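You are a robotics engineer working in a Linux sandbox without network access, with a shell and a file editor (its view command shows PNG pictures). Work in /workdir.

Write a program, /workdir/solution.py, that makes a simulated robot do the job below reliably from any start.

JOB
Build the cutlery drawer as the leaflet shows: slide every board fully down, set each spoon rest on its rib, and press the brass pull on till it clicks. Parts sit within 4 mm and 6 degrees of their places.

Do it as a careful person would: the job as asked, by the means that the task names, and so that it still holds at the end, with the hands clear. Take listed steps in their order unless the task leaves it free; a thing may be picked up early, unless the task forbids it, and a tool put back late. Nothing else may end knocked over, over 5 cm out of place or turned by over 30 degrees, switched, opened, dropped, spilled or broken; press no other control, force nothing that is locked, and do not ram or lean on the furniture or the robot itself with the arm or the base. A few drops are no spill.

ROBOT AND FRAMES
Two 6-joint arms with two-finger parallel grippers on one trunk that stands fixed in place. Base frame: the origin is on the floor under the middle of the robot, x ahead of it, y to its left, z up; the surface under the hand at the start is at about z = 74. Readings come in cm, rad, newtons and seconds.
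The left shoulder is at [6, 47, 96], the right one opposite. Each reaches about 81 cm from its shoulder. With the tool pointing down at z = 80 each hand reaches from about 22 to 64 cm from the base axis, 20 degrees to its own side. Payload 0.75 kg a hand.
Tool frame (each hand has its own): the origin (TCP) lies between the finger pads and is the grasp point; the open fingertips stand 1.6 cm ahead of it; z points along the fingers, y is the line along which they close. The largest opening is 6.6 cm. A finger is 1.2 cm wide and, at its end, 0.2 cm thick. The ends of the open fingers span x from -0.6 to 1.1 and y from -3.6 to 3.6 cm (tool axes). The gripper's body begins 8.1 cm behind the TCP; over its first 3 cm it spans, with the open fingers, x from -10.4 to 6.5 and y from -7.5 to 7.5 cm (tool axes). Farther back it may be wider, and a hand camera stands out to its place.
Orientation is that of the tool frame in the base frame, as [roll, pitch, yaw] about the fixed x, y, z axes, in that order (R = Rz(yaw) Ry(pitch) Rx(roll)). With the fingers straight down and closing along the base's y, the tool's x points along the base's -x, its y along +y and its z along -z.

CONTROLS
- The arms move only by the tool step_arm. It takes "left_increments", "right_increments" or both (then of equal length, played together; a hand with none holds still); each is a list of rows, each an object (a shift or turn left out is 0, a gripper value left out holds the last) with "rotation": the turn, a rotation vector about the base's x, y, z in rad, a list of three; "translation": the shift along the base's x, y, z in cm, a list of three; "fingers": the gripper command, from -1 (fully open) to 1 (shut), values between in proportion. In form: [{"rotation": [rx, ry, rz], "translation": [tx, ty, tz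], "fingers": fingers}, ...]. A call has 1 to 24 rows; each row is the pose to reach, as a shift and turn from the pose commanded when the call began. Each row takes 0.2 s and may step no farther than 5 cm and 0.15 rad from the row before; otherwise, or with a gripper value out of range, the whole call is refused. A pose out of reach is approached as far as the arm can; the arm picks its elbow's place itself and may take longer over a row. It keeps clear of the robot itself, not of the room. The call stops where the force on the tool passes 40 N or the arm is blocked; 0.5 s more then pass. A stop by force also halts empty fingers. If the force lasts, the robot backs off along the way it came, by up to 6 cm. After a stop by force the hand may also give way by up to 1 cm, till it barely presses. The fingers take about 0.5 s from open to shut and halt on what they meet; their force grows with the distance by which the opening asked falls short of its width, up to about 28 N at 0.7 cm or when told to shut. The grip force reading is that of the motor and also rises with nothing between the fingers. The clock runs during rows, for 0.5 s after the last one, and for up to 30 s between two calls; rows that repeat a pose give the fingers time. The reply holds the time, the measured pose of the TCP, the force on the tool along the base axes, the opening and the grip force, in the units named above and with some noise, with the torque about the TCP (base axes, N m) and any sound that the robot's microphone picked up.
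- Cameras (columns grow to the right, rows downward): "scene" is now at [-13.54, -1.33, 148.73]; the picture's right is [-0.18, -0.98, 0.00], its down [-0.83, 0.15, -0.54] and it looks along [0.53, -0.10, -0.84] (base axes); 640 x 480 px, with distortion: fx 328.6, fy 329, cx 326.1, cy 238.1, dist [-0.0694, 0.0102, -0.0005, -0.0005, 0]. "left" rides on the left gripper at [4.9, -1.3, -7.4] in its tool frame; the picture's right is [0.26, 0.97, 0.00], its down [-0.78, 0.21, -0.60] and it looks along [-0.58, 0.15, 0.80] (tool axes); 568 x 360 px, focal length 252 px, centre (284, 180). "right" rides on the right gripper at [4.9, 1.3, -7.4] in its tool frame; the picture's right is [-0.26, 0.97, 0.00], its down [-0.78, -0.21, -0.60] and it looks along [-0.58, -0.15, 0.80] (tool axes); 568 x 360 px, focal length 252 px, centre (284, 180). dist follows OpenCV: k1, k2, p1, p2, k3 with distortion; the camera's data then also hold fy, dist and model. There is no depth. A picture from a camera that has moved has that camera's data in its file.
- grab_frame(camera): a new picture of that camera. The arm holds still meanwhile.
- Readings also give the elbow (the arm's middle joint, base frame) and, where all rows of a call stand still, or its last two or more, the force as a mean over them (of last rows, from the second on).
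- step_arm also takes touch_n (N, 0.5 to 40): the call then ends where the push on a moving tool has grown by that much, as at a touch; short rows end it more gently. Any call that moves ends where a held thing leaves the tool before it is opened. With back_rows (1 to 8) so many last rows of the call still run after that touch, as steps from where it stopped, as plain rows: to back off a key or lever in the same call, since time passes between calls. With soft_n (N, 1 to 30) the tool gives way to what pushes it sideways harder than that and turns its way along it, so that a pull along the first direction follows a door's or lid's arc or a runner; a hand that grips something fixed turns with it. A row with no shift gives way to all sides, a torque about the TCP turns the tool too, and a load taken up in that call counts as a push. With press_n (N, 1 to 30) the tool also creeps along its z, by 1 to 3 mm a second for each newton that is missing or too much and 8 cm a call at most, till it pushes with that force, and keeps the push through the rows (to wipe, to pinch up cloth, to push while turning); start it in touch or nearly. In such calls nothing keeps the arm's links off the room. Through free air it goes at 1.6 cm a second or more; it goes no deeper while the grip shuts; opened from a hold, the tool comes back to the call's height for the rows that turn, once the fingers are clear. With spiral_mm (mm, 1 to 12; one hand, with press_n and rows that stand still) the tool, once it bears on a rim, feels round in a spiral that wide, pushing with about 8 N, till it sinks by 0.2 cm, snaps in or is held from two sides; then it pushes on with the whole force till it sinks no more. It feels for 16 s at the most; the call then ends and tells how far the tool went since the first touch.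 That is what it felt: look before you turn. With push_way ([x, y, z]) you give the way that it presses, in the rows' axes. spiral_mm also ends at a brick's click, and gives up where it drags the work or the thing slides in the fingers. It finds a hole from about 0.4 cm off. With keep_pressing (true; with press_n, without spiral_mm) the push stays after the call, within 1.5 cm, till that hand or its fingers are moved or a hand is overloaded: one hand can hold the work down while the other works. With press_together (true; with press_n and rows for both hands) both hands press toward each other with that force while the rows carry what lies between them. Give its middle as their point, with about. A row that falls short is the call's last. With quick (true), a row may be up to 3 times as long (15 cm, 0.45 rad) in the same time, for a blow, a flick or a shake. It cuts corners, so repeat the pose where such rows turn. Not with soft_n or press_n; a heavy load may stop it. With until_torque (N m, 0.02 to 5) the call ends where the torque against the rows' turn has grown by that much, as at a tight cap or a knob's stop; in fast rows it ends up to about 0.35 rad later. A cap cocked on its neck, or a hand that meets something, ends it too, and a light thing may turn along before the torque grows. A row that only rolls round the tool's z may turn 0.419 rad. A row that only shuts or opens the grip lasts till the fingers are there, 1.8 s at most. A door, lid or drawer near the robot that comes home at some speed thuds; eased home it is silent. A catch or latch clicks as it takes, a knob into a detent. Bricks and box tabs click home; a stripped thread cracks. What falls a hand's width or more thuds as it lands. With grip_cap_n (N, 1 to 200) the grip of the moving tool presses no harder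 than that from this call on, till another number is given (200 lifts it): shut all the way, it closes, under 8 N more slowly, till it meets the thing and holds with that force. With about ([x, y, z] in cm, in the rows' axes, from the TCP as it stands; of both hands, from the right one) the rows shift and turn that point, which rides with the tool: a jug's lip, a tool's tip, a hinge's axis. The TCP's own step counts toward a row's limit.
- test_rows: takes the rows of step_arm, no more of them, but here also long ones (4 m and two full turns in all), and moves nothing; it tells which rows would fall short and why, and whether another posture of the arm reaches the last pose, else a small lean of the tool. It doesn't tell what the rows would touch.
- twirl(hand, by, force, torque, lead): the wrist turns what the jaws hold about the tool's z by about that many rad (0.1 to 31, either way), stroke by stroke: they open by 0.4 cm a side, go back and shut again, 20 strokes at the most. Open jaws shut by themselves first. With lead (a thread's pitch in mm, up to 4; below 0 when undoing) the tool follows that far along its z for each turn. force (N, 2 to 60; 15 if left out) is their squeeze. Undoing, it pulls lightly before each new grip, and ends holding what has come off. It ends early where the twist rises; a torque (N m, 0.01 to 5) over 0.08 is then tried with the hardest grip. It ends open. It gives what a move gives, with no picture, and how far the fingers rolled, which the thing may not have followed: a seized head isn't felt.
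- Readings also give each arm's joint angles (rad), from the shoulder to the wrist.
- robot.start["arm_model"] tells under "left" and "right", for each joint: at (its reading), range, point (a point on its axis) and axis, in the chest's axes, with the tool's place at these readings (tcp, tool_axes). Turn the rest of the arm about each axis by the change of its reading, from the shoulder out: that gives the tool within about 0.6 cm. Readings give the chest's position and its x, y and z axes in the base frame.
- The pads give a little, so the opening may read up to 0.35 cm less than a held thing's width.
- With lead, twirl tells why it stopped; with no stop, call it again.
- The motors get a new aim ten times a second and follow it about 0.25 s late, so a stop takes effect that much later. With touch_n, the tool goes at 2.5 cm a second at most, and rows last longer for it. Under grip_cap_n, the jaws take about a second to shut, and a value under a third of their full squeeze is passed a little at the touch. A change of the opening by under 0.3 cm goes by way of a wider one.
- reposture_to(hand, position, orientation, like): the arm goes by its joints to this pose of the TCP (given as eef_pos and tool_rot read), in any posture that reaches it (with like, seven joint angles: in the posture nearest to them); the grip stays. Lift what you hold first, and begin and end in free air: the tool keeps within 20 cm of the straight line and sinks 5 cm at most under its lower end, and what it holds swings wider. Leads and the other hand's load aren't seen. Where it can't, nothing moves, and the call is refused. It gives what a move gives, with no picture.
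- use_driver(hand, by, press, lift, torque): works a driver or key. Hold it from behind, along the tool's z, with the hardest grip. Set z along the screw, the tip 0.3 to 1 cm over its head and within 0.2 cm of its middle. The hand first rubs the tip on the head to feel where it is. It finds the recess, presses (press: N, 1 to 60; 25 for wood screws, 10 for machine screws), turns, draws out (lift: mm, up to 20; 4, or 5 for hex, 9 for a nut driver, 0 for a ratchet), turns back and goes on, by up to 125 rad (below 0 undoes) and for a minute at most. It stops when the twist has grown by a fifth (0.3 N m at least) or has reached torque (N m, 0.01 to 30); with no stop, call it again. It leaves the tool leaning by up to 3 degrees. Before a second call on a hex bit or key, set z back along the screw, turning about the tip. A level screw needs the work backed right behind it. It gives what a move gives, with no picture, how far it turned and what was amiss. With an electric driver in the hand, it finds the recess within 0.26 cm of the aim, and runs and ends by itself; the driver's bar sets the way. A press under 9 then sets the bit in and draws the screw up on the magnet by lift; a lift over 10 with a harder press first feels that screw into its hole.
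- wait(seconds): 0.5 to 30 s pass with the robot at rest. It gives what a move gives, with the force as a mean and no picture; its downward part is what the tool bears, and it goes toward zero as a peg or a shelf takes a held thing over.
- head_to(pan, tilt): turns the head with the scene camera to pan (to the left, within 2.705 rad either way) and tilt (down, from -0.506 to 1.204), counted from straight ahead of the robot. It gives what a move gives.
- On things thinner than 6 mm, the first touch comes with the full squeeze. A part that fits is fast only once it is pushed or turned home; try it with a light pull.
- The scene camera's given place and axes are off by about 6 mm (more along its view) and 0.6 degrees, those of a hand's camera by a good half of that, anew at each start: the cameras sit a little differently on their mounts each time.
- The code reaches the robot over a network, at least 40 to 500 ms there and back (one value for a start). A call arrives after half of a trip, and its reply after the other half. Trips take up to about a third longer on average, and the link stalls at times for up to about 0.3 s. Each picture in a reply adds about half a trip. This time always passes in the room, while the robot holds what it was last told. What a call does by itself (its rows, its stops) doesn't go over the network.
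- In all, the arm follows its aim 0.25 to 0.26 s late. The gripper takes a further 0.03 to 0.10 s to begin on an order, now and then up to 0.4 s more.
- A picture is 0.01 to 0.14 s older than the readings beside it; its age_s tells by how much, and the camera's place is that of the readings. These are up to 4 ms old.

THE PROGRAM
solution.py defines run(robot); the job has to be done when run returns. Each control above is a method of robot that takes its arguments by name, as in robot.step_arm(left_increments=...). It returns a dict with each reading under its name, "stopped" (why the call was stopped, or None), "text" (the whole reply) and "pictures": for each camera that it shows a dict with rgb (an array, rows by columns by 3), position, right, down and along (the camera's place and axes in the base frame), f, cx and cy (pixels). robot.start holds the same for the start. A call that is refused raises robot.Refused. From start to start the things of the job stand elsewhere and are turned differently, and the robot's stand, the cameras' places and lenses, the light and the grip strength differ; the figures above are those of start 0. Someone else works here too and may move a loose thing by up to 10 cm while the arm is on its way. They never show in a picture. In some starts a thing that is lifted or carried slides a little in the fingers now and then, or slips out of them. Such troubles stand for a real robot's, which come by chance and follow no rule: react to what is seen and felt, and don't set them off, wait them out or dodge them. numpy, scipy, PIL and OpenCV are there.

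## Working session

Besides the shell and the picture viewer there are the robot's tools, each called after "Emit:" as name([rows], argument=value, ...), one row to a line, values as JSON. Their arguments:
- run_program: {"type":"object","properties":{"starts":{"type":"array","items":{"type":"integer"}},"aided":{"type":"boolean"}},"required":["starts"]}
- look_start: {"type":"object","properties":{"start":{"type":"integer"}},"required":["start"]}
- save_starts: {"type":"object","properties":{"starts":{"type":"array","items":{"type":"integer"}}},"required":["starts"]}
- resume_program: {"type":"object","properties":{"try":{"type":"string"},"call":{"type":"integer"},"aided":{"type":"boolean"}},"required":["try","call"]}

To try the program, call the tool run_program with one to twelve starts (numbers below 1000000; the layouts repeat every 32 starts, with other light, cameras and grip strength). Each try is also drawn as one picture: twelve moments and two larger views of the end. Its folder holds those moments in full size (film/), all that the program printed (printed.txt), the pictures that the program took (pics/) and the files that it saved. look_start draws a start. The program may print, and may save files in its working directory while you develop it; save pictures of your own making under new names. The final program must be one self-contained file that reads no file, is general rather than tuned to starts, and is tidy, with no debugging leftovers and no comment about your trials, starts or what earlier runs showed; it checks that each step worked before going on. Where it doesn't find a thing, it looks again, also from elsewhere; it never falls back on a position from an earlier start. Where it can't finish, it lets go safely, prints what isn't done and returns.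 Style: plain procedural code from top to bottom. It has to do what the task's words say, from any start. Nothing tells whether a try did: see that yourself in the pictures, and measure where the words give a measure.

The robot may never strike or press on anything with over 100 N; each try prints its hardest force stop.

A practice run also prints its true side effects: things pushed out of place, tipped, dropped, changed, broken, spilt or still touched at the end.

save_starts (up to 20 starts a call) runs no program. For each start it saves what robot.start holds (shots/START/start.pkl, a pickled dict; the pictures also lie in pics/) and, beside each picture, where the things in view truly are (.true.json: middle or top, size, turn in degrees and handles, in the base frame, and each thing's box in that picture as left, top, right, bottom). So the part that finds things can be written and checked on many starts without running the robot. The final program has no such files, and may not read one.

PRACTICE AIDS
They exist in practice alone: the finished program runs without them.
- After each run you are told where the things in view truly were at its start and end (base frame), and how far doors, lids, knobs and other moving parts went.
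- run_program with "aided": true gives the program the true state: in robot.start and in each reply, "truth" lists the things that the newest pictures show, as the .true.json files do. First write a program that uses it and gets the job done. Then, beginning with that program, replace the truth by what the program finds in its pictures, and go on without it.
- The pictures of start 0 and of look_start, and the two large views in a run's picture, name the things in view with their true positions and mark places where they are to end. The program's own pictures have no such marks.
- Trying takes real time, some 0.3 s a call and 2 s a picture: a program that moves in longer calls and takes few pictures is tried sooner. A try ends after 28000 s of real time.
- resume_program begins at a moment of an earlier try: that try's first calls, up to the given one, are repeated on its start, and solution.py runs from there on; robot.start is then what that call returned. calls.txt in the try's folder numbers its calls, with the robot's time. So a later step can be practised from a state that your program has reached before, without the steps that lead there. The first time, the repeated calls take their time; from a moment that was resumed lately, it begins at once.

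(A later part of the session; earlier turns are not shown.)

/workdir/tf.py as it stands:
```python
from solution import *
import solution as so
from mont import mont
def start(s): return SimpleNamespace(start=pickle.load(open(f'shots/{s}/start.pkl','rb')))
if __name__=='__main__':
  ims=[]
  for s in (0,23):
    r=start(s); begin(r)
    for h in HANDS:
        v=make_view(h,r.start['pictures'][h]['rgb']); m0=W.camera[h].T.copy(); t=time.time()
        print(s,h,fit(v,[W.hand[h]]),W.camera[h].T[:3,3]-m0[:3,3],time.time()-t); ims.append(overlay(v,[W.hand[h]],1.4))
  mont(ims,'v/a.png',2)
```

```bash
cd /workdir && cat src/e_track.py src/e_yfind.py src/dev.py exp_drop.py
```

```text
# ------------------------------------------------------------------ following the things

FOUND, CLEAR = 0.52, 0.68      # share of its edges from which a thing counts as seen, and as seen well
FIXED = ('left rack', 'right rack', 'leaflet')
RESTING = spread((1, 1, 0.02), (0.1, 0.1, 5))


def new_thing(kind):
    thing = add_frame(None, np.eye(4), np.full(6, 1e-4), kind)
    vars(thing).update(seat=None, home=None, share=None, lead=0, guess=None, sure=True, fallen=False, moves=0)
    return thing


def movables():
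    return [thing for thing in W.things if thing.kind not in FIXED]


def in_shell():
    return [W.shell] + [thing for thing in W.things if thing.parent is W.shell]


def allow_motion(thing, amount):
    """Allows for a motion of the thing: by an amount of 1 as from a touch, by 3 as from a push or a slide."""
    play = min(amount, 1)
    if thing in W.held.values():
        sigma = spread((0.07 * amount ** 2, 0.01 * play, 0.12 * amount ** 2), (0.25 * play, 3 * amount, 0.12 * play))
        loosen(thing, sigma, inv(thing.T) @ shift(z=1.35))
        loosen(thing.parent, play * spread(0.015, 0.1), shift(z=-15))
    elif thing.seat is not None:
        half = thing.shape.high[0]
        fade(thing, thing.home, np.sqrt(1 - play ** 2), spread((0.13, 0.05, 0.02), (0.5, 1 / half, 3 / half)))
    elif thing.parent is not None and thing.parent.kind in RACK_SLOTS:
        loosen(thing, amount * spread((0.4, 0.03, 0.02), (0.4, 0.1, 0.15)))
    elif thing.kind not in FIXED:
        loosen(thing, amount * RESTING / 2, upright=True)


def match(view, wanted):
    """Fits the things to a picture, with more freedom where they or the camera have moved. Tells whether it fitted."""
    start, best, weak = snapshot(), None, []
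    for freedom, shaken in ((0, False), (1, False), (0, True), (3, False), (3, True)):
        if best and (freedom and not weak or shaken and (best.mean > CLEAR or view.name not in HANDS)):
            continue
        restore(start)
        for thing in weak:
            allow_motion(thing, freedom)
        if shaken:
            at = W.arm[view.name].at
            W.cov[at, at] += np.diag(JOINT_OFFSETS / 2) ** 2
        shares, mean = fit(view, wanted)
        score = sum(share or 0 for share in shares) + mean - 0.05 * np.sqrt(freedom) * (1 + len(weak)) - 0.15 * shaken
        if best is None or score > best.score:
            best = SimpleNamespace(score=score, shares=shares, mean=mean, state=snapshot())
        poor = [thing for thing, share in zip(wanted, best.shares) if thing.seat is None and thing is not W.held.get(view.name)
                and share is not None and share < (FOUND + 0.08 if freedom else CLEAR)]
        weak += [thing for thing in poor if thing not in weak]
        if not poor and best.mean > CLEAR:
            break
    restore(best.state)
    for thing, share in zip(wanted, best.shares):
        thing.share = share
    if any(thing.share is not None and thing.share < FOUND - 0.1 * (thing not in weak) for thing in wanted):
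        restore(start)
        seen = [thing for thing in wanted if is_seen(thing)]
        best.mean = fit(view, seen)[1] if seen else 0
    view.mean = best.mean
    if best.mean < FOUND + 0.08:
        restore(start)
        for thing in wanted:
            thing.share = thing.share and min(thing.share, FOUND - 0.01)
    return best.mean >= FOUND + 0.08


def look(camera, wanted=None):
    wanted = wanted or movables()
    for thing in wanted:
        allow_motion(thing, 0.05)
    return match(take_view(camera), wanted)


def is_seen(thing):
    return (thing.share or 0) >= FOUND


def fit_afresh(view, wanted, enough):
    """The best of several fits, for a camera whose pose is hardly known. Tells whether it has been taken."""
    start, results = snapshot(), []
    for _ in range(8):
        restore(start)
        results.append((fit(view, wanted)[1], snapshot()))
        if results[-1][0] > enough + 0.12:
            break
    share, state = max(results, key=lambda result: result[0])
    restore(state if share > enough else start)
    return share > enough


# ------------------------------------------------------------------ finding the things

DIRECTIONS = 12


def pixel_grid(left, top, right, bottom, stride):
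    return np.stack(np.meshgrid(np.arange(left, right, stride), np.arange(top, bottom, stride)), -1).astype(float)


def evidence(view):
    """How well each pixel suits an edge of each direction, each material, and all but each material.

    What is known to be something else, and the picture's border, speak neither for nor against."""
    light = np.log(view.image.mean(2) + 15)
    slope, maps = (cv2.Sobel(light, cv2.CV_32F, 1, 0) + 1j * cv2.Sobel(light, cv2.CV_32F, 0, 1)) / 8, []
    for k in range(DIRECTIONS):
        turned = slope * np.exp(-2j * np.pi * k / DIRECTIONS)
        contrast = 3 * np.maximum(turned.real - np.abs(turned.imag), 0).astype(np.float32)
        maps.append(cv2.dilate(contrast ** 2 / (contrast ** 2 + 0.008), np.ones((3, 3))))
    maps = np.concatenate([maps, view.like.transpose(2, 0, 1), 1 - view.like.transpose(2, 0, 1)])
    grid = pixel_grid(0, 0, *view.size, 2)
    material = cast(bodies(), view.T[:3, 3], pixel_rays(view, grid.reshape(-1, 2)))[1].reshape(grid.shape[:2])
    known = cv2.resize((material != TABLE).astype(np.uint8), view.size, interpolation=cv2.INTER_NEAREST)
    known[[0, -1]] = known[:, [0, -1]] = 1
    known = cv2.dilate(known, np.ones((3, 3))) > 0
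    for material in (BRASS, GREEN):
        maps[DIRECTIONS + material, known] = np.maximum(maps[DIRECTIONS + material, known], 0.3)
    plain = [k for k in range(len(maps)) if k - DIRECTIONS not in (BRASS, GREEN)]
    maps[plain] = np.where(known, 0.35, maps[plain])
    return maps


def template(view, scene):
    """Points on the bodies' edges, on their faces and round them, with the map of evidence that each should suit."""
    corners = project(view, np.vstack([carry(T, shape.outline) for _, shape, T in scene]))[0]
    low, high = corners.min(0), corners.max(0)
    stride = max(1.0, (high - low).max() / 40)
    S = edge_samples(view, scene, [None], 2.5 * stride)
    plain = (np.abs(S.sign) > 0.2) & ~np.isin(S.material, (BRASS, GREEN)).any(1)
    heading = np.arctan2(S.normal[:, 1] * S.sign, S.normal[:, 0] * S.sign)[plain]
    alike = (np.cos(heading[:, None] - heading) ** 8).sum(1)
    groups = [(S.points[plain], np.round(heading * DIRECTIONS / 2 / np.pi).astype(int) % DIRECTIONS, alike ** -0.8)]
    grid = pixel_grid(*(low - 5 * stride), *(high + 5 * stride), stride)
    rays = pixel_rays(view, grid.reshape(-1, 2))
    distance, material, _, who = cast(scene, view.T[:3, 3], rays)
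    points = view.T[:3, 3] + rays * (distance - 3 * (who < 0))[:, None]
    main = np.bincount(material[who >= 0], minlength=2)[1:].argmax() + 1
    if main in (GREEN, WALNUT, BRASS, PAPER) and (material == main).sum() > 0.15 * (who >= 0).sum():
        inside = material == main
        away = ndimage.distance_transform_edt(who.reshape(grid.shape[:2]) < 0).ravel()
        for chosen, index in ((inside, main), ((away > 1.2) & (away < 2.5), len(ALBEDO) + main)):
            chosen = W.random.permutation(np.flatnonzero(chosen))[:50]
            groups.append((points[chosen], np.full(len(chosen), DIRECTIONS + index), np.ones(len(chosen))))
    groups = [(points, index, weights / weights.sum()) for points, index, weights in groups if len(index) > 3]
    points, index, weights = [np.concatenate(column) for column in zip(*groups)] or [None] * 3
    return (points, index, weights / len(groups)) if groups else None


def likely_poses(view, parts, turns, area, count):
    """The poses in the area (x, x, y, y) at which the parts, each a shape and a pose, best suit the picture."""
    view.T = place(W.camera[view.name])
    maps, middle, found = evidence(view), np.array([np.mean(area[:2]), np.mean(area[2:]), TABLE_Z]), []
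    size = parts[0][0].radius
    stride = np.linalg.norm(middle - view.T[:3, 3]) / view.K[0, 0] * (1.6 if size < 5 else 2.5)
    shifts = np.pad(pixel_grid(*np.array(area)[[0, 2, 1, 3]], stride).reshape(-1, 2) - middle[:2], ((0, 0), (0, 1)))
    seen_shifts = (shifts @ view.T[:3, :3]).astype(np.float32)
    for turn in turns:
        T = shift(*middle) @ turn
        marks = template(view, [(None, shape, T @ within) for shape, within in parts])
        if marks is None:
            continue
        c = project(view, marks[0])[1].astype(np.float32)
        depth = np.maximum(c[:, 2] + seen_shifts[:, 2:], 1)
        u, v = [((c[:, a] + seen_shifts[:, a:a + 1]) / depth * view.K[a, a] + view.K[a, 2] + 0.5).clip(0, view.size[a] - 1)
                for a in (0, 1)]
        score = maps[marks[1], v.astype(int), u.astype(int)] @ marks[2]
        for _ in range(count):
            best = score.argmax()
            found.append((score[best], shift(*shifts[best]) @ T))
            score[np.linalg.norm(shifts - shifts[best], axis=1) < 2] = 0
    chosen = []
    for score, T in sorted(found, key=lambda entry: -entry[0]):
        if len(chosen) < count and all(np.linalg.norm(offset(T, U) * [1, 1, 1, 7, 7, 3]) > 2.5 for _, U in chosen):
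            chosen.append((score, T))
    return chosen


def headings(span, stride, middle=0, z=0.0):
    return [pose(rot_z(a), (0, 0, z)) for a in np.radians(middle + np.arange(-span / 2, span / 2, stride))]


def lose(thing):
    W.things = [other for other in W.things if thing not in (other, other.parent)]
    if thing not in W.missing:
        W.missing.append(thing)


def suppose(thing, view, T, play):
    """Takes it that the thing is where the camera sees T, within this play (cm, degrees) of its height and lean."""
    put(thing, W.camera[view.name], inv(view.T) @ T, spread(0.5, 15))
    loosen(thing, spread((0, 0, 6), 0), inv(T) @ along(T[:3, 3], view.T[:3, 3]))
    attach(thing, None)
    constrain(thing, None, T, spread((50, 50, play[0]), (play[1], play[1], min(15, 45 / thing.shape.radius))), upright=True)


def turned_apart(kind, A, B):
    twin = rot_z(np.pi) if kind in EITHER_WAY else rot_y(np.pi * (kind == 'end board'))
    return min(np.linalg.norm(offset(A, U)[3:]) for U in (B, B @ pose(twin)))


def shown(view, thing):
    """How much of a part the picture shows, in the part's own colour."""
    shape, scene = thing.shape, bodies()
    uv = project(view, carry(place(thing), shape.middle + W.random.uniform(-0.45, 0.45, (80, 3)) * (shape.high - shape.low)))[0]
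    uv = uv[((uv > 0) & (uv < view.size)).all(1)]
    _, material, _, who = cast(scene, view.T[:3, 3], pixel_rays(view, uv))
    return view.like[uv[:, 1].astype(int), uv[:, 0].astype(int), material] @ (who == W.things.index(thing)) / 80


def is_plausible(view, thing, others):
    """Whether a thing, where it is taken to be, stays out of the others and shows well enough."""
    middle = np.r_[carry(place(thing), thing.shape.middle), 0]
    return thing.kind in FIXED or room(middle[None], others, 0) > 0.3 and shown(view, thing) > 0.27


def find(thing, view, turns, area, play, least, hints=()):
    """Searches the picture for the thing, together with the parts that stand in it. Tells whether it is there.

    Its lead tells by how much it suits the picture better than when turned otherwise; hinted poses carry it on."""
    parts = [child for child in W.frames if child.parent is thing and child not in W.missing]
    things, missing, start = list(W.things), list(W.missing), snapshot()
    lose(thing)
    shapes, others = [(thing.shape, np.eye(4))] + [(part.shape, part.T) for part in parts], [
        (other.shape, place(other)) for other in movables()]
    likely = likely_poses(view, shapes, turns, area, 10 if thing.kind == 'pull' or thing.fallen else 6)
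    W.things, results = W.things + [thing] + parts, []

    def try_pose(score, T):
        restore(start)
        view.T = place(W.camera[view.name])
        suppose(thing, view, T, play)
        wanted = parts + [thing] * (thing.kind not in FIXED)
        share, T = min(fit(view, wanted)[1] if wanted else score, 1.1), place(thing)
        score, hinted = score or share - 0.12, any(turned_apart(thing.kind, T, hint) < 0.25 for hint in hints)
        if share > 0 and is_plausible(view, thing, others):
            rank = (share + score) / 2 + hinted * thing.lead + (0.15 * np.log(view.found + 1) if wanted else 0)
            results.append(SimpleNamespace(score=score, value=(share + score) / 2, rank=rank, T=T, state=snapshot()))

    for candidate in [(score, T) for score, T in likely if score > max(likely[0][0] - 0.13, 0.45)] + [(0, T) for T in hints]:
        try_pose(*candidate)
    for best in sorted(results, key=lambda result: result.rank)[-1:] * (thing.kind not in FIXED):
        for axis in np.eye(3)[2 * (best.T[2, 2] > 0.8):]:
            try_pose(best.score, best.T @ shift(*thing.shape.middle) @ pose(rot(np.pi * axis)) @ shift(*-thing.shape.middle))
    best = max(results, key=lambda result: result.rank, default=None)
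    thing.share = best.value if best else 0
    if thing.share <= least:
        restore(start)
        W.things, W.missing = things, missing
        thing.guess = likely[0][1] if likely and thing.guess is None else thing.guess
        return False
    restore(best.state)
    thing.lead = min([0.12] + [best.rank - other.rank for other in results if turned_apart(thing.kind, best.T, other.T) > 0.25])
    W.missing.remove(thing)
    return True


def resting(kind, fallen):
    """The ways in which a part can stand on the table (the pull also tipped onto its lip) and, once fallen, lie on it."""
    shape, poses = SHAPES[kind], []
    turns = [np.eye(3)] + [rot_x(0.4)] * (kind == 'pull')
    turns += [rot_x(QUARTER), rot_x(-QUARTER), rot_x(np.pi), rot_y(QUARTER), rot_y(-QUARTER)] * fallen
    for R in turns:
        corners = (shape.outline - shape.middle) @ R.T
        if R[2, 2] > 0.9 or np.ptp(corners[:, 2]) < 3.2 * np.ptp(corners[:, :2], axis=0).min():
            span = 180 if abs(R[2, 2]) > 0.9 and kind in EITHER_WAY else 360
            poses += [T @ pose(R, (0, 0, -corners[:, 2].min())) @ shift(*-shape.middle)
                      for T in headings(span, min(15, 80 / shape.radius))]
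    return poses


def around(point, reach):
    return point[0] - reach, point[0] + reach, point[1] - reach, point[1] + reach


def table_edge(view):
    """From how far ahead the table is seen."""
    grid = pixel_grid(18, -45, 45, 45, 0.5)
    u, v = project(view, np.dstack([grid, np.full(grid.shape[:2], TABLE_Z)]))[0].astype(np.float32).transpose(2, 0, 1)
    table = cv2.remap(view.like[..., TABLE], u, v, cv2.INTER_LINEAR).mean(0)
    return grid[0, np.argmax(table > 0.6 * table.max()), 0]




# ================================================================== DEV
import pickle, time, json, os, sys, traceback
np.set_printoptions(precision=2,suppress=True,linewidth=170)
def overlay(view,wanted=None,scale=2,gap=3):
    view.T=place(W.camera[view.name]); im=cv2.resize(np.clip(view.image[:,:,::-1],0,255).astype(np.uint8),None,fx=scale,fy=scale,interpolation=cv2.INTER_CUBIC)
    S=edge_samples(view,bodies(),wanted or (W.things+([W.hand[view.name]] if view.name in HANDS else [])),gap)
    if len(S.uv):
        ok=attraction(*edge_profiles(view,S,3),1.3)[0][:,6]>0.25
        for (u,v),o in zip(S.uv,ok): cv2.circle(im,(int(round(((u+.5)*scale-.5)*16)),int(round(((v+.5)*scale-.5)*16))),9,(0,255,0) if o else (0,0,255),-1,cv2.LINE_AA,4)
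    return im
NAMES={'drawer shell':'shell','grooved end board':'end board','long divider':'long divider','cross divider':'cross divider','spoon rest':'spoon rest','drawer front':'front','edge pull':'pull','drawer leaflet':'leaflet'}
def truth_pose(t):
    k=NAMES[t['name']]; yaw=np.radians(t['yaw']); sh=SHAPES[k]; c=t['centre']
    if k in('end board','cross divider','spoon rest','front','pull'): yaw+=np.pi/2
    if k=='leaflet': return pose(rot_z(yaw)@LEAFLET_LEAN[:3,:3],c)@shift(z=-14.85)
    return pose(rot_z(yaw),c)@shift(*-sh.middle)
def layout_truth(s):
    th={}
    for c in ['scene','left','right']:
        for t in json.load(open(f'/workdir/shots/{s%32}/pics/000_{c}.true.json'))['things']: th[(t['name'],tuple(t['centre']))]=t
    return [t for t in th.values() if t['name'] in NAMES]
def add_thing(kind,parent,T,sigma):
    t=new_thing(kind); put(t,parent,T,sigma,upright=True); W.things.append(t); return t
def things_from_truth(s):
    T=layout_truth(s); x=[t for t in T if t['name']=='long divider'][0]['centre'][0]
    for t in T: add_thing(NAMES[t['name']],None,truth_pose(t),spread((.3,.3,.03),(.3,.3,1.5)))
    for k,p in (('left rack',(x,28.5)),('right rack',(x+3,-34.2))): add_thing(k,None,flat(*p,0),spread((.3,.3,.03),(.1,.1,1)))
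    W.shell=[t for t in W.things if t.kind=='shell'][0]; W.table_edge=x-20
def now(): return W.reply['time_s']
def P(*a): print(f'[{now():.0f}]',*a,file=open('log.txt','a') if getattr(W,'robot',None) and hasattr(W,'calls') else sys.stdout)
def mm(x): return '['+' '.join(f'{v:.1f}' for v in np.r_[x[:3]*10,np.degrees(x[3:])])+']'
def dump():
    d={k:v for k,v in vars(W).items() if k not in('robot','reply')}; d['reply']={k:v for k,v in W.reply.items() if k not in('pictures',)}; return d
def save(tag):
    pickle.dump(dump(),open(f'ck_{tag}.pkl','wb')); P('CHECKPOINT',tag,'call',W.calls)
def load(f,robot=None):
    vars(W).clear(); vars(W).update(pickle.load(open(f,'rb'))); W.robot=robot and counted(robot)
    W.things=[t for t in W.things if t.kind!='stand']; W.missing=[t for t in W.missing if t.kind!='stand']
    for t in W.things: t.shape=SHAPES[t.kind]
    vars(W).setdefault('failed',{h:[] for h in HANDS})
    for l in W.lens.values(): vars(l).setdefault('tone',(.2,.33))
    for t in W.frames:
        if t.kind: vars(t).setdefault('guess',None); vars(t).setdefault('lead',0)
def counted(robot):
    def wrap_(name):
        def f(**k):
            r=getattr(robot,name)(**k); W.calls+=1
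            if 'truth' in r and r['truth']: W.truth=r['truth']['things'] if isinstance(r['truth'],dict) else r['truth']
            if name=='grab_frame': W.rgb=r['pictures'][k['camera']]['rgb']
            if name=='step_arm' and (r['stopped'] or 'out of reach' in r['text']): P('STOP',r['stopped'],[l for l in r['text'].split('\n') if 'reach' in l])
            if 'heard' in r['text']: P('SOUND',[l for l in r['text'].split('\n') if 'heard' in l],r.get('heard'))
            return r
        return f
    return SimpleNamespace(start=robot.start,Refused=robot.Refused,**{n:wrap_(n) for n in('step_arm','grab_frame','head_to','wait','test_rows','reposture_to')})
SHORT={'shell':'S','end board':'E','long divider':'L','cross divider':'C','spoon rest':'r','front':'F','pull':'P'}
_match=match
def match(view,wanted):
    if hasattr(W,'calls'):
        d=dump(); d['things_wanted']=wanted; d['camera_name']=view.name
        for t in W.things: t.shape=None
        pickle.dump(d,open(f'look{W.calls:04d}.pkl','wb'))
        for t in W.things: t.shape=SHAPES[t.kind]
    lost=_match(view,wanted)
    if hasattr(W,'calls'):
        P(f'  look#{W.calls}',view.name,' '.join(f'{SHORT.get(t.kind,t.kind)}{t.share*100:.0f}' for t in wanted if t.share is not None),f's{getattr(view,"surprise",0):.1f} m{view.mean*100:.0f}','' if lost else 'REJECT')
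    return lost
def relook(f):
    load(f); return make_view(W.camera_name,W.rgb),W.things_wanted
def true_of(thing):
    c=carry(place(thing),thing.shape.middle); L=[t for t in getattr(W,'truth',[]) if NAMES.get(t['name'])==thing.kind]
    return min(L,key=lambda t:np.linalg.norm(c-t['centre'])) if L else None
def true_err(thing):
    t=true_of(thing)
    return 'no truth' if t is None else f"err {(carry(place(thing),thing.shape.middle)-t['centre'])*10} yaw {np.degrees(wrap(yaw_of(place(thing))-yaw_of(truth_pose(t)))):.1f} tilt {t['tilt']}"
def traced(name):
    f=globals()[name]
    def g(*a,**k):
        t=time.process_time(); r=f(*a,**k); P(name,*[x if isinstance(x,str) else getattr(x,'kind','') for x in a],'->',r if isinstance(r,(bool,np.bool_,int,np.integer,str)) or r is None else type(r).__name__,f'cpu {time.process_time()-t:.1f}'); return r
    globals()[name]=g
def start_number(): return int(os.getcwd().split('start')[-1].split('_')[0])
def dev_begin(robot):
    begin(robot); W.calls=0; W.robot=counted(robot)
def state(tag,way):
    part=way.part; h=part.shape.high[0]; e=(carry(inv(seat_pose(way))@place(part),[(-h,0,0),(h,0,0)])-[(-h,0,0),(h,0,0)])*10
    o=offset(inv(way.grip),place_in(part,W.hand[way.hand]))
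    P(tag,f'x {misfit(way)[0]*10:.1f} y {e[0,1]:.1f} {e[1,1]:.1f} z {e[0,2]:.1f} {e[1,2]:.1f} roll {np.degrees(misfit(way)[3]):.1f} inhand {np.degrees(o[4]):.1f} sh {part.share or 0:.2f}',W.reply[way.hand+'_force'])
_gauge=gauge
def gauge(way,*a,**k):
    _gauge(way,*a,**k); state(' '+sys._getframe(1).f_code.co_name+'<'+sys._getframe(2).f_code.co_name[:9],way)
def true_in_shell(thing):
    t,s=true_of(thing),true_of(W.shell)
    return 'no truth' if t is None or s is None else f"true in shell {carry(inv(truth_pose(s)),t['centre'])} tilt {t['tilt']} est {carry(place_in(thing,W.shell),thing.shape.middle)}"
for n in ('pick','slide_shell','better_shell_path','bring','enter','put_in','leave','set_down','inspect','hunt','find_again','calibrate_arm','press','way_aside','poke','make_room','make_sure','empty','regrip','hand_over','meeting','clear_the_way','set_aside'): traced(n)
def layout_err(thing,s):
    L=[truth_pose(t) for t in layout_truth(s) if NAMES[t['name']]==thing.kind]; T=place(thing)
    if not L: return '-'
    U=min(L,key=lambda U:np.linalg.norm((U-T)[:2,3])); a=np.degrees(wrap(yaw_of(T)-yaw_of(U)))
    if thing.kind=='spoon rest': a=(a+90)%180-90
    return '%.0f,%.0f,%.0f,%.0f°'%(*(T-U)[:3,3]*10,a)
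_find=find
def find(thing,view,*a,**k):
    if hasattr(W,'calls') and view.name!='scene': pickle.dump((dump(),view.name,thing,a,k),open(f'find{W.calls:04d}.pkl','wb'))
    r=_find(thing,view,*a,**k); P('  find',view.name,thing.kind,f'{thing.share:.2f}/{thing.lead:.2f}',r,place(thing)[:2,3].round(0),layout_err(thing,getattr(W,'layout',None) or start_number()) if r else ''); return r
_fit_afresh=fit_afresh
def fit_afresh(view,wanted,e):
    if hasattr(W,'calls') and W.calls: pickle.dump((dump(),view.name,wanted),open(f'fresh{W.calls:04d}.pkl','wb'))
    r=_fit_afresh(view,wanted,e); P('  afresh',view.name,r,(W.arm[view.name].T*1000).round(0),W.q[view.name][3].round(1)); return r




def front_state(tag):
    F=[t for t in W.things+W.missing if t.kind=='front'][0]; t=true_of(F)
    P('FRONT',tag,'est',carry(place(F),F.shape.middle).round(1),'up',place(F)[2,:3].round(2),'sure',F.sure,F in W.things,'true',t and (t['centre'],t['tilt']))
    return F
_take_up=take_up
def take_up(way):
    P('  shut',W.opening[way.hand],'grip',way.grip[:3,3].round(1),'skew',round(np.degrees(np.arccos(min(way.skew[2,2],1)))))
    r=_take_up(way); P('  taken',r,W.opening[way.hand],mm(offset(way.grip,inv(way.part.T))),way.part.share); return r
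def run_front(robot):
    try:
        begin(robot); survey(); n=start_number()
        _oj=open_jobs
        globals()['open_jobs']=lambda: _oj()[-2:]
        F=front_state('start')
        for trial in range(4):
            way=way_aside(F)
            if way is None or not pick(way): P('NO FIRST PICK'); empty('right'); take_stock(); continue
            h=way.hand; face=1
            others=obstacles(but=[F]); best=None
            for _ in range(1500):
                T=flat(W.random.uniform(W.table_edge+8,58),W.random.uniform(-58,-15),W.random.uniform(-np.pi,np.pi))
                lying=T@pose(rot_x(face*QUARTER),(0,-face*1,1)); tilted=shift(z=0.8)@T@pose(rot_x(face*0.45))
                e=ease_at(h,(tilted@inv(F.T))[None],3.5)[0]
                if e<1 or (face<0 and lying[0,2]>0.5): continue
                v=min(room(np.pad(carry(lying,F.shape.outline),((0,0),(0,1)))[None],others,0)[0],3)+min(e,3)/3
                if best is None or v>best[0]: best=(v,tilted)
            travel(h,above(h,best[1]@inv(F.T),4)); glide(h,F,best[1]); set_fingers(h,6.6)
            glide(h,W.hand[h],place(W.hand[h])@shift(z=-4)); empty(h)
            take_stock(); front_state(f'dropped face {face}'); save(f'd{trial}')
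            for k in range(3):
                if F not in W.things: break
                if place(F)[2,2]>0.97: break
                way=way_aside(F)
                if way is None: P('NO WAY'); break
                set_aside(way); front_state('set'); take_stock(); front_state('stock')
            ok=F in W.things and place(F)[2,2]>0.97
            P('RESULT',face,ok,'real',int(time.time()-W.t0))
            if not ok or time.time()-W.t0>900: break
    except Exception: P('CRASH',traceback.format_exc()); save('crash')

def part_state(tag,F):
    t=true_of(F)
    P('PART',tag,F.kind,'est',carry(place(F),F.shape.middle).round(1),'up',place(F)[2,:3].round(2),F.sure,F in W.things,'true',t and (t['centre'],t['tilt']))
class Enough(Exception): pass
def bring(way):
    h,part=way.hand,way.part
    P('GOT',part.kind,W.drops,'handed' if way.handed else '',mm(offset(way.grip,inv(part.T))),'real',int(time.time()-W.t0))
    W.drops+=1; W.setbacks=-1; W.dropped=part
    T=place(W.shell)@way.goal@shift(z=8)@inv(part.T); corners=route(h,above(h,T,4))
    path=paced(h,corners,0.75) if corners is not None else np.array([true_joints(h)]*20)
    n=min(W.random.integers(2,9),len(path)-3)
    drive(h,path[:n]); 
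    send(h,[tool_at(h,q-W.arm[h].T+W.friction[h][:,0]) for q in path[n:n+3]],W.width[h]+0.8); set_fingers(h,0)
    P('DROP',part.kind,carry(place(part),part.shape.middle).round(1))
    return False
_take_stock=take_stock
def take_stock():
    _take_stock()
    if getattr(W,'dropped',None):
        part_state('stock',W.dropped)
        if W.drops>=3 or time.time()-W.t0>1500: raise Enough()
def run(robot):
    n=start_number()
    if n<32: return run_front(robot)
    try:
        begin(robot); survey(); _oj=open_jobs
        for job in (n%3,3+2*(n%2),5-2*(n%2)):
            globals()['open_jobs']=lambda: [(k,s,[W.dropped] if W.dropped and W.dropped in W.things else [] if W.dropped else p) for k,s,p in _oj()[job:job+1]]
            W.drops,W.dropped,W.setbacks=0,None,0
            try: build(); P('GAVE UP',list(SEATS)[job]); save(f'g{job}')
            except Enough: pass
            if time.time()-W.t0>1400: break
    except Exception: P('CRASH',traceback.format_exc()); save('crash')
```

```bash
cd /workdir && grep -v "look#" runs/037_start43/log.txt | cut -c1-150 | sed -n 25,110p
```

```text
[158]   find right pull 0.94/0.07 True [ 34. -49.] -1,1,-1,-1°
[165]   find right pull 0.96/0.12 True [ 34. -49.] 0,2,-0,0°
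[165] inspect pull -> True cpu 7.8
[177]   find right spoon rest 0.51/0.03 False [ 48. -29.] 
[182]   find right spoon rest 0.52/0.03 False [ 48. -29.] 
[182] inspect spoon rest -> False cpu 4.0
[188]   find scene spoon rest 0.55/0.03 False [ 48. -29.] 
[188]   find scene spoon rest 0.49/0.03 False [ 48. -29.] 
[198]   find right spoon rest 0.72/0.12 True [ 49. -44.] 0,2,0,-1°
[207]   find right spoon rest 0.87/0.12 True [ 49. -44.] 1,3,-0,0°
[207] inspect spoon rest -> True cpu 1.7
[207] hunt spoon rest -> True cpu 3.0
[207] find_again spoon rest -> True cpu 6.4
[207] sh -1,2,-0,-0° sp 1,3,-0,1° sp 0,3,0,1° sp -0,2,0,0° fr 0,3,0,0° pu 0,2,-0,0° sp 1,3,-0,0°
[207] missing [] edge 22.0 offs [array([-11.,  -7.,   7.,  10.,  12., -54.]), array([ -1.,   4.,  -7.,  18.,   5., -51.])]
[207] CHECKPOINT s call 62
[214] better_shell_path -> tuple cpu 8.6
[271] slide_shell  -> True cpu 6.7
[271] SHELL [39.  5.] 0 goal [39.  5.] 0
[277] WAY long divider left 1 [ 0.   0.  -1.   0.   0.   3.4] 7.0 real 514
[286] pick  -> False cpu 1.5
[286] empty left -> None cpu 0.0
[286] empty right -> None cpu 0.0
[286] CHECKPOINT 0f0 call 101
[296]   find scene long divider 0.78/0.05 True [39. 25.] -2,4,-1,0°
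[304]   find left long divider 0.00/0.03 False [39. 25.] 
[310]   find left long divider 0.00/0.03 False [39. 25.] 
[310] inspect long divider -> False cpu 6.0
[310]   find scene long divider 0.60/0.00 True [62. -2.] 226,-232,-6,88°
[321]   find right long divider 0.53/0.00 False [62. -2.] 
[334]   find right long divider 0.47/0.00 False [62. -2.] 
[334] inspect long divider -> False cpu 4.5
[354]   find scene long divider 0.81/0.06 True [39. 25.] -3,5,-1,0°
[364]   find left long divider 0.28/0.03 False [39. 25.] 
[375]   find left long divider 0.44/0.03 False [39. 25.] 
[375] inspect long divider -> False cpu 7.7
[375]   find scene long divider 0.36/0.03 False [39. 25.] 
[394]   find left long divider 0.46/0.03 False [39. 25.] 
[404]   find left long divider 0.58/0.03 False [39. 25.] 
[419]   find left long divider 0.61/0.03 False [39. 25.] 
[431]   find left long divider 0.42/0.03 False [39. 25.] 
[442]   find right long divider 0.59/0.03 False [39. 25.] 
[448]   find left long divider 0.38/0.03 False [39. 25.] 
[458]   find left long divider 0.58/0.03 False [39. 25.] 
[470]   find right long divider 0.00/0.03 False [39. 25.] 
[477]   find right long divider 0.52/0.03 False [39. 25.] 
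[492]   find left long divider 0.36/0.03 False [39. 25.] 
[492] hunt long divider -> False cpu 35.3
[492] find_again long divider -> False cpu 52.2
[492] find_again long divider -> False cpu 66.7
[492] WAY long divider left 2 [ 0.   0.  -1.   0.   0.   3.4] 7.5 real 898
[514] pick  -> False cpu 1.2
[514] empty left -> None cpu 0.0
[514] empty right -> None cpu 0.0
[514] CHECKPOINT 0f1 call 171
[532]   find scene long divider 0.78/0.08 True [39. 29.] -1,4,-1,0°
[539] STOP None ['left hand out of reach, approached as far as the arm can: row 10 (row 10: joint 5 at its end (1 is at the shoulder); short by 1.2 cm
[550]   find left long divider 0.21/0.03 False [39. 29.] 
[556]   find left long divider 0.10/0.03 False [39. 29.] 
[556] inspect long divider -> False cpu 5.5
[556]   find scene long divider 0.40/0.03 False [39. 29.] 
[566]   find scene long divider 0.80/0.07 True [39. 29.] -2,5,-2,1°
[575]   find left long divider 0.62/0.03 False [39. 29.] 
[582]   find left long divider 0.54/0.03 False [39. 29.] 
[582] inspect long divider -> False cpu 6.4
[582]   find scene long divider 0.37/0.03 False [39. 29.] 
[594]   find left long divider 0.53/0.03 False [39. 29.] 
[611]   find left long divider 0.56/0.03 False [39. 29.] 
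[628]   find left long divider 0.00/0.03 False [39. 29.] 
[637]   find left long divider 0.00/0.03 False [39. 29.] 
[650]   find left long divider 0.39/0.03 False [39. 29.] 
[663]   find right long divider 0.57/0.03 False [39. 29.] 
[676]   find left long divider 0.79/0.01 True [45. 18.] 58,-29,-7,4°
[684]   find left long divider 0.00/0.01 False [45. 18.] 
[691]   find left long divider 0.42/0.01 False [45. 18.] 
[691] inspect long divider -> False cpu 6.5
[702]   find right long divider 0.00/0.01 False [45. 18.] 
[712]   find right long divider 0.53/0.01 False [45. 18.] 
[718]   find right long divider 0.55/0.01 False [45. 18.] 
[718] hunt long divider -> False cpu 35.3
[718] find_again long divider -> False cpu 49.3
[718] find_again long divider -> False cpu 57.8
[736]   find scene long divider 0.73/0.05 True [38. 29.] -11,5,-3,2°
[746]   find left long divider 0.00/0.03 False [38. 29.] 
[752]   find left long divider 0.33/0.03 False [38. 29.] 
[752] inspect long divider -> False cpu 5.6
```

```bash
cd /workdir && cat src/i_seat.py
```

```text
# ------------------------------------------------------------------ leading a part to its seat

GUIDES = {'long divider': 'end board', 'cross divider': 'long divider', 'spoon rest': 'long divider'}


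def seated(kind):
    return [thing for thing in W.things if thing.kind == kind and thing.seat is not None]


def seat_pose(way):
    """Where the part has to end; the parts that hold it may lie a little off their own seats."""
    kind, goal = way.part.kind, way.goal.copy()
    if kind == 'pull':
        return place(seated('front')[0]) @ inv(SEATS['front'][0]) @ goal
    if kind in GUIDES:
        guides, marks = seated(GUIDES[kind]), [(-9, 0, 3), (9, 0, 3)]
        points = np.vstack([carry(guide.T, marks) for guide in guides])
        meant = np.vstack([carry(SEATS[guide.kind][guide.seat], marks) for guide in guides])
        slope, aside = np.polyfit(meant[:, 0], (points - meant)[:, 1], 1)
        goal[1, 3] += (aside + slope * goal[0, 3]) * min((10.6 - abs(goal[1, 3])) / 5.1, 1)
        goal = goal @ pose(rot_z(slope * (kind == 'long divider')))
    return place(W.shell) @ goal


def standoff(way):
    """How far along and across the part comes down beside its seat, so as to pass the tabs or a wall."""
    if way.part.kind == 'spoon rest' and abs(way.goal[1, 3]) > LONG_Y[2]:
        return -0.45 * np.sign(way.goal[1, 3] * way.goal[1, 0]), 0
    return 0, -0.7 * (way.part.kind == 'front')


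def misfit(way):
    """Shift and turn of the part from its seat; the shift along it is taken a little above its lower edge."""
    miss = offset(seat_pose(way), place(way.part))
    return miss + [1.2 * miss[4], 0, 0, 0, 0, 0]


def end_heights(way):
    half = way.part.shape.high[0]
    return carry(inv(seat_pose(way)) @ place(way.part), [(-half, 0, 0), (half, 0, 0)])[:, 2]


def gauge(way, touched=0.0, own=False):
    """Looks at the held part. If it has touched, it may have turned in the fingers and pushed the others."""
    allow_motion(way.part, touched)
    for thing in in_shell():
        allow_motion(thing, touched * (0.1 if thing is W.shell else 0.3))
    for camera in (way.hand, OTHER[way.hand])[1 - own:]:
        look(camera, [way.part] + in_shell())


def joint_moves(way, moves):
    """Turns of the joints for moves (along, across, up, turn) of the part. Sideways only the wrist moves: the rest sticks."""
    hand, T, q = way.hand, place(way.part), true_joints(way.hand)
    J = np.kron(np.eye(2), rot_z(-yaw_of(T))) @ joint_twists(hand, q, carry(T, (0, 0, 1.2)))
    joints, moves = np.zeros((4, 6)), np.array(moves)
    joints[[0, 1, 3], 3:] = np.linalg.inv(J[[0, 1, 5], 3:]).T
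    drop = min(moves[:, 2].min(), -0.3)
    joints[2] = (joints_to(hand, way.part, shift(z=drop) @ T) - q) / drop
    return moves @ joints


def trim(way, moves):
    drive(way.hand, true_joints(way.hand) + joint_moves(way, moves), free=False)


def ramp(move, count):
    return np.outer(np.arange(1, count + 1) / count, move)


def wave(count, period):
    return np.sin(2 * np.pi * np.arange(1, count + 1) / period)


def lower(way, height, stride=0.4, free=False, aside=(0, 0)):
    """Takes the part squarely to this height over its seat."""
    glide(way.hand, way.part, seat_pose(way) @ shift(*aside, height), stride, free=free)


def hover(way, height, aside):
    """Brings the part, from above, squarely to this height over its seat."""
    for _ in range(3):
        miss = misfit(way) - [*aside, height, 0, 0, 0]
        if (np.abs(miss) < spread((0.35, 0.35, 0.45), (1.5, min(8 / way.part.shape.high[0], 1.5), 3))).all():
            break
        if miss[2] < 0.6:
            lower(way, height + 0.9, 0.4, True, aside)
        lower(way, height, 0.25, True, aside)
        gauge(way)


def sink(way, level, swings, aside=(0, 0)):
    """Lowers the part slowly past a level at which it may catch, swinging it by so much along, across and at its ends."""
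    top, (along, across, ends), count = min(level + 0.3, misfit(way)[2]), swings, 36
    start = np.r_[aside, top, 0] - misfit(way)[[0, 1, 2, 5]]
    rows = start + np.c_[along * wave(count, 18), across * wave(count, 12), np.linspace(0, level - 0.45 - top, count),
                         ends / way.part.shape.high[0] * wave(count, 12)]
    trim(way, np.vstack([ramp(start, int(abs(start[2]) / 0.2) + 2), rows, rows[-1] + ramp([0, 0, -0.45, 0], 4)]))
    gauge(way, 1)
    return end_heights(way).max() < level - 0.45


def centre(way, tolerance):
    """Sets a part midway between the ends of its play."""
    for _ in range(3):
        miss = misfit(way)[0]
        if abs(miss) < tolerance:
            break
        trim(way, ramp([-miss, 0, 0, 0], 2))
        gauge(way, 0.2)


def view_afresh(way):
    """Looks at the held part from another side, and from yet others till it is seen."""
    for touched in (0, 1, 2):
        watch(OTHER[way.hand], way.part, anew=True)
        gauge(way, touched, own=True)
        if is_seen(way.part):
            break


def withdraw(way, height):
    """Takes the part up to this height over its seat for another try."""
    glide(way.hand, way.part, shift(z=height - end_heights(way).min()) @ place(way.part), 0.4)
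    gauge(way, 0.7)


# ------------------------------------------------------------------ putting each kind of part in

def enter(way, level, aside):
    """Lowers both ends of a board past the mouths of their grooves."""
    half = way.part.shape.high[0]
    sink(way, level, (0, 0, 0.25), aside)
    for _ in range(3):
        heights, miss = end_heights(way) - level, misfit(way)
        side = np.sign(heights[0] - heights[1])
        astray = miss[1] + side * half * miss[5]
        if heights.max() < -0.5 or heights.min() > -0.35 or heights.min() < -0.2 * half or abs(astray) > 0.3:
            break
        swing = 0.15 / half * wave(24, 12) - miss[5] / 2
        pushed = ramp([0.15 * side - miss[0], -astray / 2, 0, 0], 6)[np.arange(24).clip(0, 5)]
        trim(way, pushed + np.c_[np.linspace(0, 0.1 * side, 24), -side * half * swing, np.linspace(0, -0.4, 24), swing])
        gauge(way, 1)
    return end_heights(way).max() < level - 0.5


def slide_down(way, height):
    """Takes a board that has entered its grooves down to this height. Tells whether it has come there."""
    lower(way, min(end_heights(way).min() - 0.3, ENTRY[way.part.kind] - 2), 0.25)
    gauge(way, 0.7)
    for limit in (1.1, 2.5, 3.5):
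        if end_heights(way).max() > ENTRY[way.part.kind] - limit:
            return False
        lower(way, height)
        gauge(way, 0.5, own=True)
        if end_heights(way).max() < height + 0.6:
            return abs(misfit(way)[1]) < 0.35
    return False


def put_board(way, aside):
    if not enter(way, ENTRY[way.part.kind], aside) or not slide_down(way, 0.55):
        return False
    centre(way, 0.045 if way.part.kind == 'long divider' else 0.07)
    trim(way, ramp([0, 0, -misfit(way)[2], 0], 4))
    return True


def put_cross(way, aside):
    """Into the grooves of the walls, then into the slots of the long dividers, then with its own slots over these."""
    if not enter(way, ENTRY[way.part.kind], aside):
        return False
    for level in (4.8, 2.4):
        for _ in range(2):
            if end_heights(way).min() > level + 0.9:
                lower(way, level + 0.5, 0.3)
            if end_heights(way).max() < level - 0.45 or sink(way, level, (0.2, 0.1, 0.05)):
                break
        else:
            return False
    lower(way, -0.2, 0.3)
    gauge(way, 0.5)
    return end_heights(way).max() < 0.5


def put_rest(way, aside):
    """In between the long dividers, then over its rib."""
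    if not sink(way, ENTRY['spoon rest'], (0.15, 0, 0), aside):
        return False
    lower(way, 1.4, 0.3)
    watch(OTHER[way.hand], way.part)
    gauge(way, 0.5, own=True)
    for attempt in range(4):
        if misfit(way)[2] > 2.5:
            break
        sink(way, 0.6, (0, 0.12, 0), aside * attempt)
        if misfit(way)[2] < 0.25:
            return True
        withdraw(way, 1.6)
    return False


def put_front(way, aside):
    """With its back against the tabs, then down till they are in its channels."""
    lower(way, ENTRY['front'] + 0.8, 0.25, aside=aside + [0, 0.05])
    gauge(way, 0.3)
    for push in (0.15, 0.25, 0.35):
        entered = sink(way, ENTRY['front'], (0.15, 0, 0.15), aside + [0, push])
        if entered or end_heights(way).min() < ENTRY['front'] - 1.3:
            break
    if not entered or abs(misfit(way)[1]) + abs(misfit(way)[5]) * 11 > 0.42:
        return False
    lower(way, 0, 0.25)
    gauge(way, 0.5, own=True)
    return end_heights(way).max() < 1.8 and abs(misfit(way)[1]) + abs(misfit(way)[5]) * 11 < 0.55


def put_pull(way, aside):
    """Its legs over the front's edge, then pressed on and rubbed to and fro till it clicks into its recess."""
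    clicks = W.clicks
    sink(way, ENTRY['pull'], (0, 0.1, 0), aside)
    for force in (5, 7, 9, 11):
        if W.clicks > clicks or misfit(way)[2] > ENTRY['pull'] - 0.15 or abs(misfit(way)[1]) > 0.3:
            break
        centre(way, 0.06)
        sways = [joint_moves(way, np.outer(wave(count, count), [width, 0, 0, 0])) for width, count in ((0.35, 14), (0.7, 20))]
        if W.clicks == clicks:
            press(way.hand, place(way.part)[:3, 3], misfit(way)[2], force, sways)
            gauge(way, 1, own=True)
    return W.clicks > clicks


PUT = {'end board': put_board, 'long divider': put_board, 'cross divider': put_cross, 'spoon rest': put_rest,
       'front': put_front, 'pull': put_pull}


def grip_will_do(way):
    """Whether the hand can take the part all the way to its seat, as it now lies in the fingers."""
    tool = seat_pose(way) @ inv(way.part.T)
    spheres = moved(tool, hand_spheres(way.hand, W.opening[way.hand]))
    return ease_at(way.hand, tool[None], ENTRY[way.part.kind] + 1)[0] > -0.7 and room(spheres[None], obstacles())[0] > -0.25


def put_in(way):
    level = ENTRY[way.part.kind]
    for attempt in range(6):
        if not holds(way.hand) or not is_seen(way.part) or not grip_will_do(way):
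            break
        hover(way, level + 1, standoff(way))
        if PUT[way.part.kind](way, W.random.normal(size=2) * 0.04 * min(attempt, 3)):
            return True
        withdraw(way, level + 1.8)
        if attempt % 2 or not is_seen(way.part):
            view_afresh(way)
    return False


def leave(way):
    """Lets go of the part where it is in the shell, and takes the hand away."""
    hand, part = way.hand, way.part
    part.seat, part.home = way.seat, inv(place(W.shell)) @ seat_pose(way)
    attach(part, W.shell)
    let_go(hand, GRIP_SPOTS[part.kind][3] + 1.1)
    lift(hand, max(8.7 - place_in(W.hand[hand], W.shell)[2, 3], 0) + 4)
    set_fingers(hand, 6.6)


def sits(way):
    """Checks from two sides that the part is all the way down; it may have dropped to its seat, or stayed where it was."""
    part, half = way.part, way.part.shape.high[0]
    for attempt in range(3):
        watch(OTHER[way.hand], part, attempt > 0)
        views, start, results = [take_view(hand) for hand in (way.hand, OTHER[way.hand])], snapshot(), []
        for T in (part.home, part.T):
            restore(start)
            put(part, W.shell, T, spread((0.2, 0.1, 0.3), (1.5, min(12 / half, 4), min(5 / half, 2))))
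            shares = []
            for view in views:
                match(view, in_shell())
                shares += [part.share] * (part.share is not None)
            results.append((np.mean(shares or 0), snapshot()))
        part.share, state = max(results, key=lambda result: result[0])
        restore(state)
        if is_seen(part):
            return end_heights(way).max() < 0.3 and (np.abs(misfit(way)) < spread(0.4, 6)).all()
    return False


def make_sure(way):
    """Presses on a part that has stayed too high. If it still doesn't sit, it counts as loose again."""
    part = way.part
    for force in (6, 14, None):
        if sits(way):
            return True
        heights = end_heights(way)
        if force is None or not is_seen(part) or heights.max() < 0.2 or np.abs(misfit(way)[:2]).max() > 0.5:
            break
        spot = np.clip((heights[1] - heights[0]) / heights.max(), -0.75, 0.75) * part.shape.high[0]
        poke(part, (spot, 0, part.shape.high[2]), heights.max(), force)
    part.seat, part.sure = None, is_seen(part)
    return False


def bring(way):
    """Carries the part over its seat, and has the other hand look at it from two sides."""
    hand, part, level = way.hand, way.part, ENTRY[way.part.kind]
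    T = seat_pose(way) @ shift(*standoff(way), level + 1) @ inv(part.T)
    if not grip_will_do(way) or not travel(hand, above(hand, T, max(3.5, 9.5 - level - way.goal[2, 3]))):
        return False
    allow_motion(part, 1.2)
    for attempt in range(3):
        if not holds(hand):
            return False
        watch(OTHER[hand], part, attempt > 0)
        gauge(way, 0.7 * attempt, own=attempt > 0)
        if (part.share or 0) > FOUND + 0.08:
            break
    W.shell.sure = is_seen(W.shell)
    if not is_seen(part) or not W.shell.sure:
        return False
    lower(way, level + 1.1, 0.4, True, standoff(way))
    view_afresh(way)
    return True
```

```bash
cd /workdir && grep -n "" runs/037_start43/log.txt | cut -c1-150 | awk -F'[][]' '$2>=268 && $2<=312' ; cat lk.py; ls runs/037_start43/find* | head
```

```text
66:[271]   look#95 left S46 s2.3 m0 REJECT
67:[271] slide_shell  -> True cpu 6.7
68:[271] SHELL [39.  5.] 0 goal [39.  5.] 0
69:[277]   look#98 scene S71 E80 E85 L85 L81 L82 C89 C87 r92 r86 r89 F75 P74 r73 s1.8 m81 
70:[277] WAY long divider left 1 [ 0.   0.  -1.   0.   0.   3.4] 7.0 real 514
71:[282]   look#100 left S51 E4 E19 L40 L51 L51 s3.6 m53 REJECT
72:[286] pick  -> False cpu 1.5
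73:[286] empty left -> None cpu 0.0
74:[286] empty right -> None cpu 0.0
75:[286] CHECKPOINT 0f0 call 101
76:[292]   look#104 scene S71 E80 E84 L84 L82 L83 C89 C87 r93 r87 r90 F74 P73 r73 s1.3 m81 
77:[296]   look#107 scene S72 E81 E85 L85 L83 C89 C87 r93 r88 r90 F75 P72 r74 s1.0 m81 
78:[296]   find scene long divider 0.78/0.05 True [39. 25.] -2,4,-1,0°
79:[304]   look#110 left S43 E30 E47 L51 L33 C51 C19 r34 F45 s2.1 m48 REJECT
80:[304]   find left long divider 0.00/0.03 False [39. 25.] 
81:[310]   look#112 left S30 E23 E30 L34 L51 s1.8 m34 REJECT
82:[310]   find left long divider 0.00/0.03 False [39. 25.] 
83:[310] inspect long divider -> False cpu 6.0
84:[310]   find scene long divider 0.60/0.00 True [62. -2.] 226,-232,-6,88°
from tf import *
# usage: lk.py run:call[:raw] ... ; shows fits
ims=[];lab=[]; sc=float(os.environ.get('S',1.3))
for a in sys.argv[1:]:
    p=a.split(':'); import glob; v,w=relook(glob.glob(f'runs/{p[0]}*/look{int(p[1]):04d}.pkl')[0]) if '_' in p[0] else relook(glob.glob(f'runs/{p[0]}_*/look{int(p[1]):04d}.pkl')[0])
    if 'pre' not in p: so._match(v,w)
    im=overlay(v,w,sc,5) if 'raw' not in p else cv2.resize(v.image[:,:,::-1].clip(0,255).astype(np.uint8),None,fx=sc,fy=sc,interpolation=cv2.INTER_CUBIC)
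    ims.append(im); lab.append(a+' '+' '.join(f'{SHORT[t.kind]}{t.share*100:.0f}' for t in w if t.share is not None))
mont(ims,'v/a.png',int(os.environ.get('C',2)),labels=lab)
runs/037_start43/find0042.pkl
runs/037_start43/find0044.pkl
runs/037_start43/find0046.pkl
runs/037_start43/find0048.pkl
runs/037_start43/find0051.pkl
runs/037_start43/find0053.pkl
runs/037_start43/find0059.pkl
runs/037_start43/find0062.pkl
runs/037_start43/find0110.pkl
runs/037_start43/find0112.pkl
```

```bash
cd /workdir && grep -n "" runs/037_start43/log.txt | cut -c1-150 | awk -F'[][]' '$2>=207 && $2<=271'; rm -f v/a.png; S=1.15 C=2 python lk.py 037_start43:95:pre 037_start43:100:pre 037_start43:110:pre 037_start43:98:pre
```

```text
42:[207]   look#62 right S104 r85 r83 F91 r91 s2.2 m91 
43:[207]   find right spoon rest 0.87/0.12 True [ 49. -44.] 1,3,-0,0°
44:[207] inspect spoon rest -> True cpu 1.7
45:[207] hunt spoon rest -> True cpu 3.0
46:[207] find_again spoon rest -> True cpu 6.4
47:[207] sh -1,2,-0,-0° sp 1,3,-0,1° sp 0,3,0,1° sp -0,2,0,0° fr 0,3,0,0° pu 0,2,-0,0° sp 1,3,-0,0°
48:[207] missing [] edge 22.0 offs [array([-11.,  -7.,   7.,  10.,  12., -54.]), array([ -1.,   4.,  -7.,  18.,   5., -51.])]
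49:[207] CHECKPOINT s call 62
50:[214]   look#65 scene S80 E79 E84 L84 L81 L89 C88 C87 r92 r85 r88 F75 P73 r73 s1.4 m82 
51:[214] better_shell_path -> tuple cpu 8.6
52:[228]   look#67 left S57 L85 L93 s1.3 m71 
53:[233]   look#70 left S54 L110 s4.2 m68 
54:[242]   look#75 scene S74 s0.8 m74 
55:[242]   look#76 left S69 s4.5 m69 
56:[246]   look#78 scene S68 s1.2 m68 
57:[246]   look#79 left S69 s4.3 m69 
58:[250]   look#81 scene S67 s1.1 m67 
59:[250]   look#82 left S65 s5.8 m65 
60:[254]   look#84 scene S66 s2.0 m66 
61:[254]   look#85 left S39 s1.5 m0 REJECT
62:[258]   look#87 scene S67 s0.7 m67 
63:[258]   look#88 left S43 s1.4 m0 REJECT
64:[262]   look#90 scene S76 s1.6 m76 
65:[262]   look#91 left S51 s1.9 m0 REJECT
66:[271]   look#95 left S46 s2.3 m0 REJECT
67:[271] slide_shell  -> True cpu 6.7
68:[271] SHELL [39.  5.] 0 goal [39.  5.] 0
```

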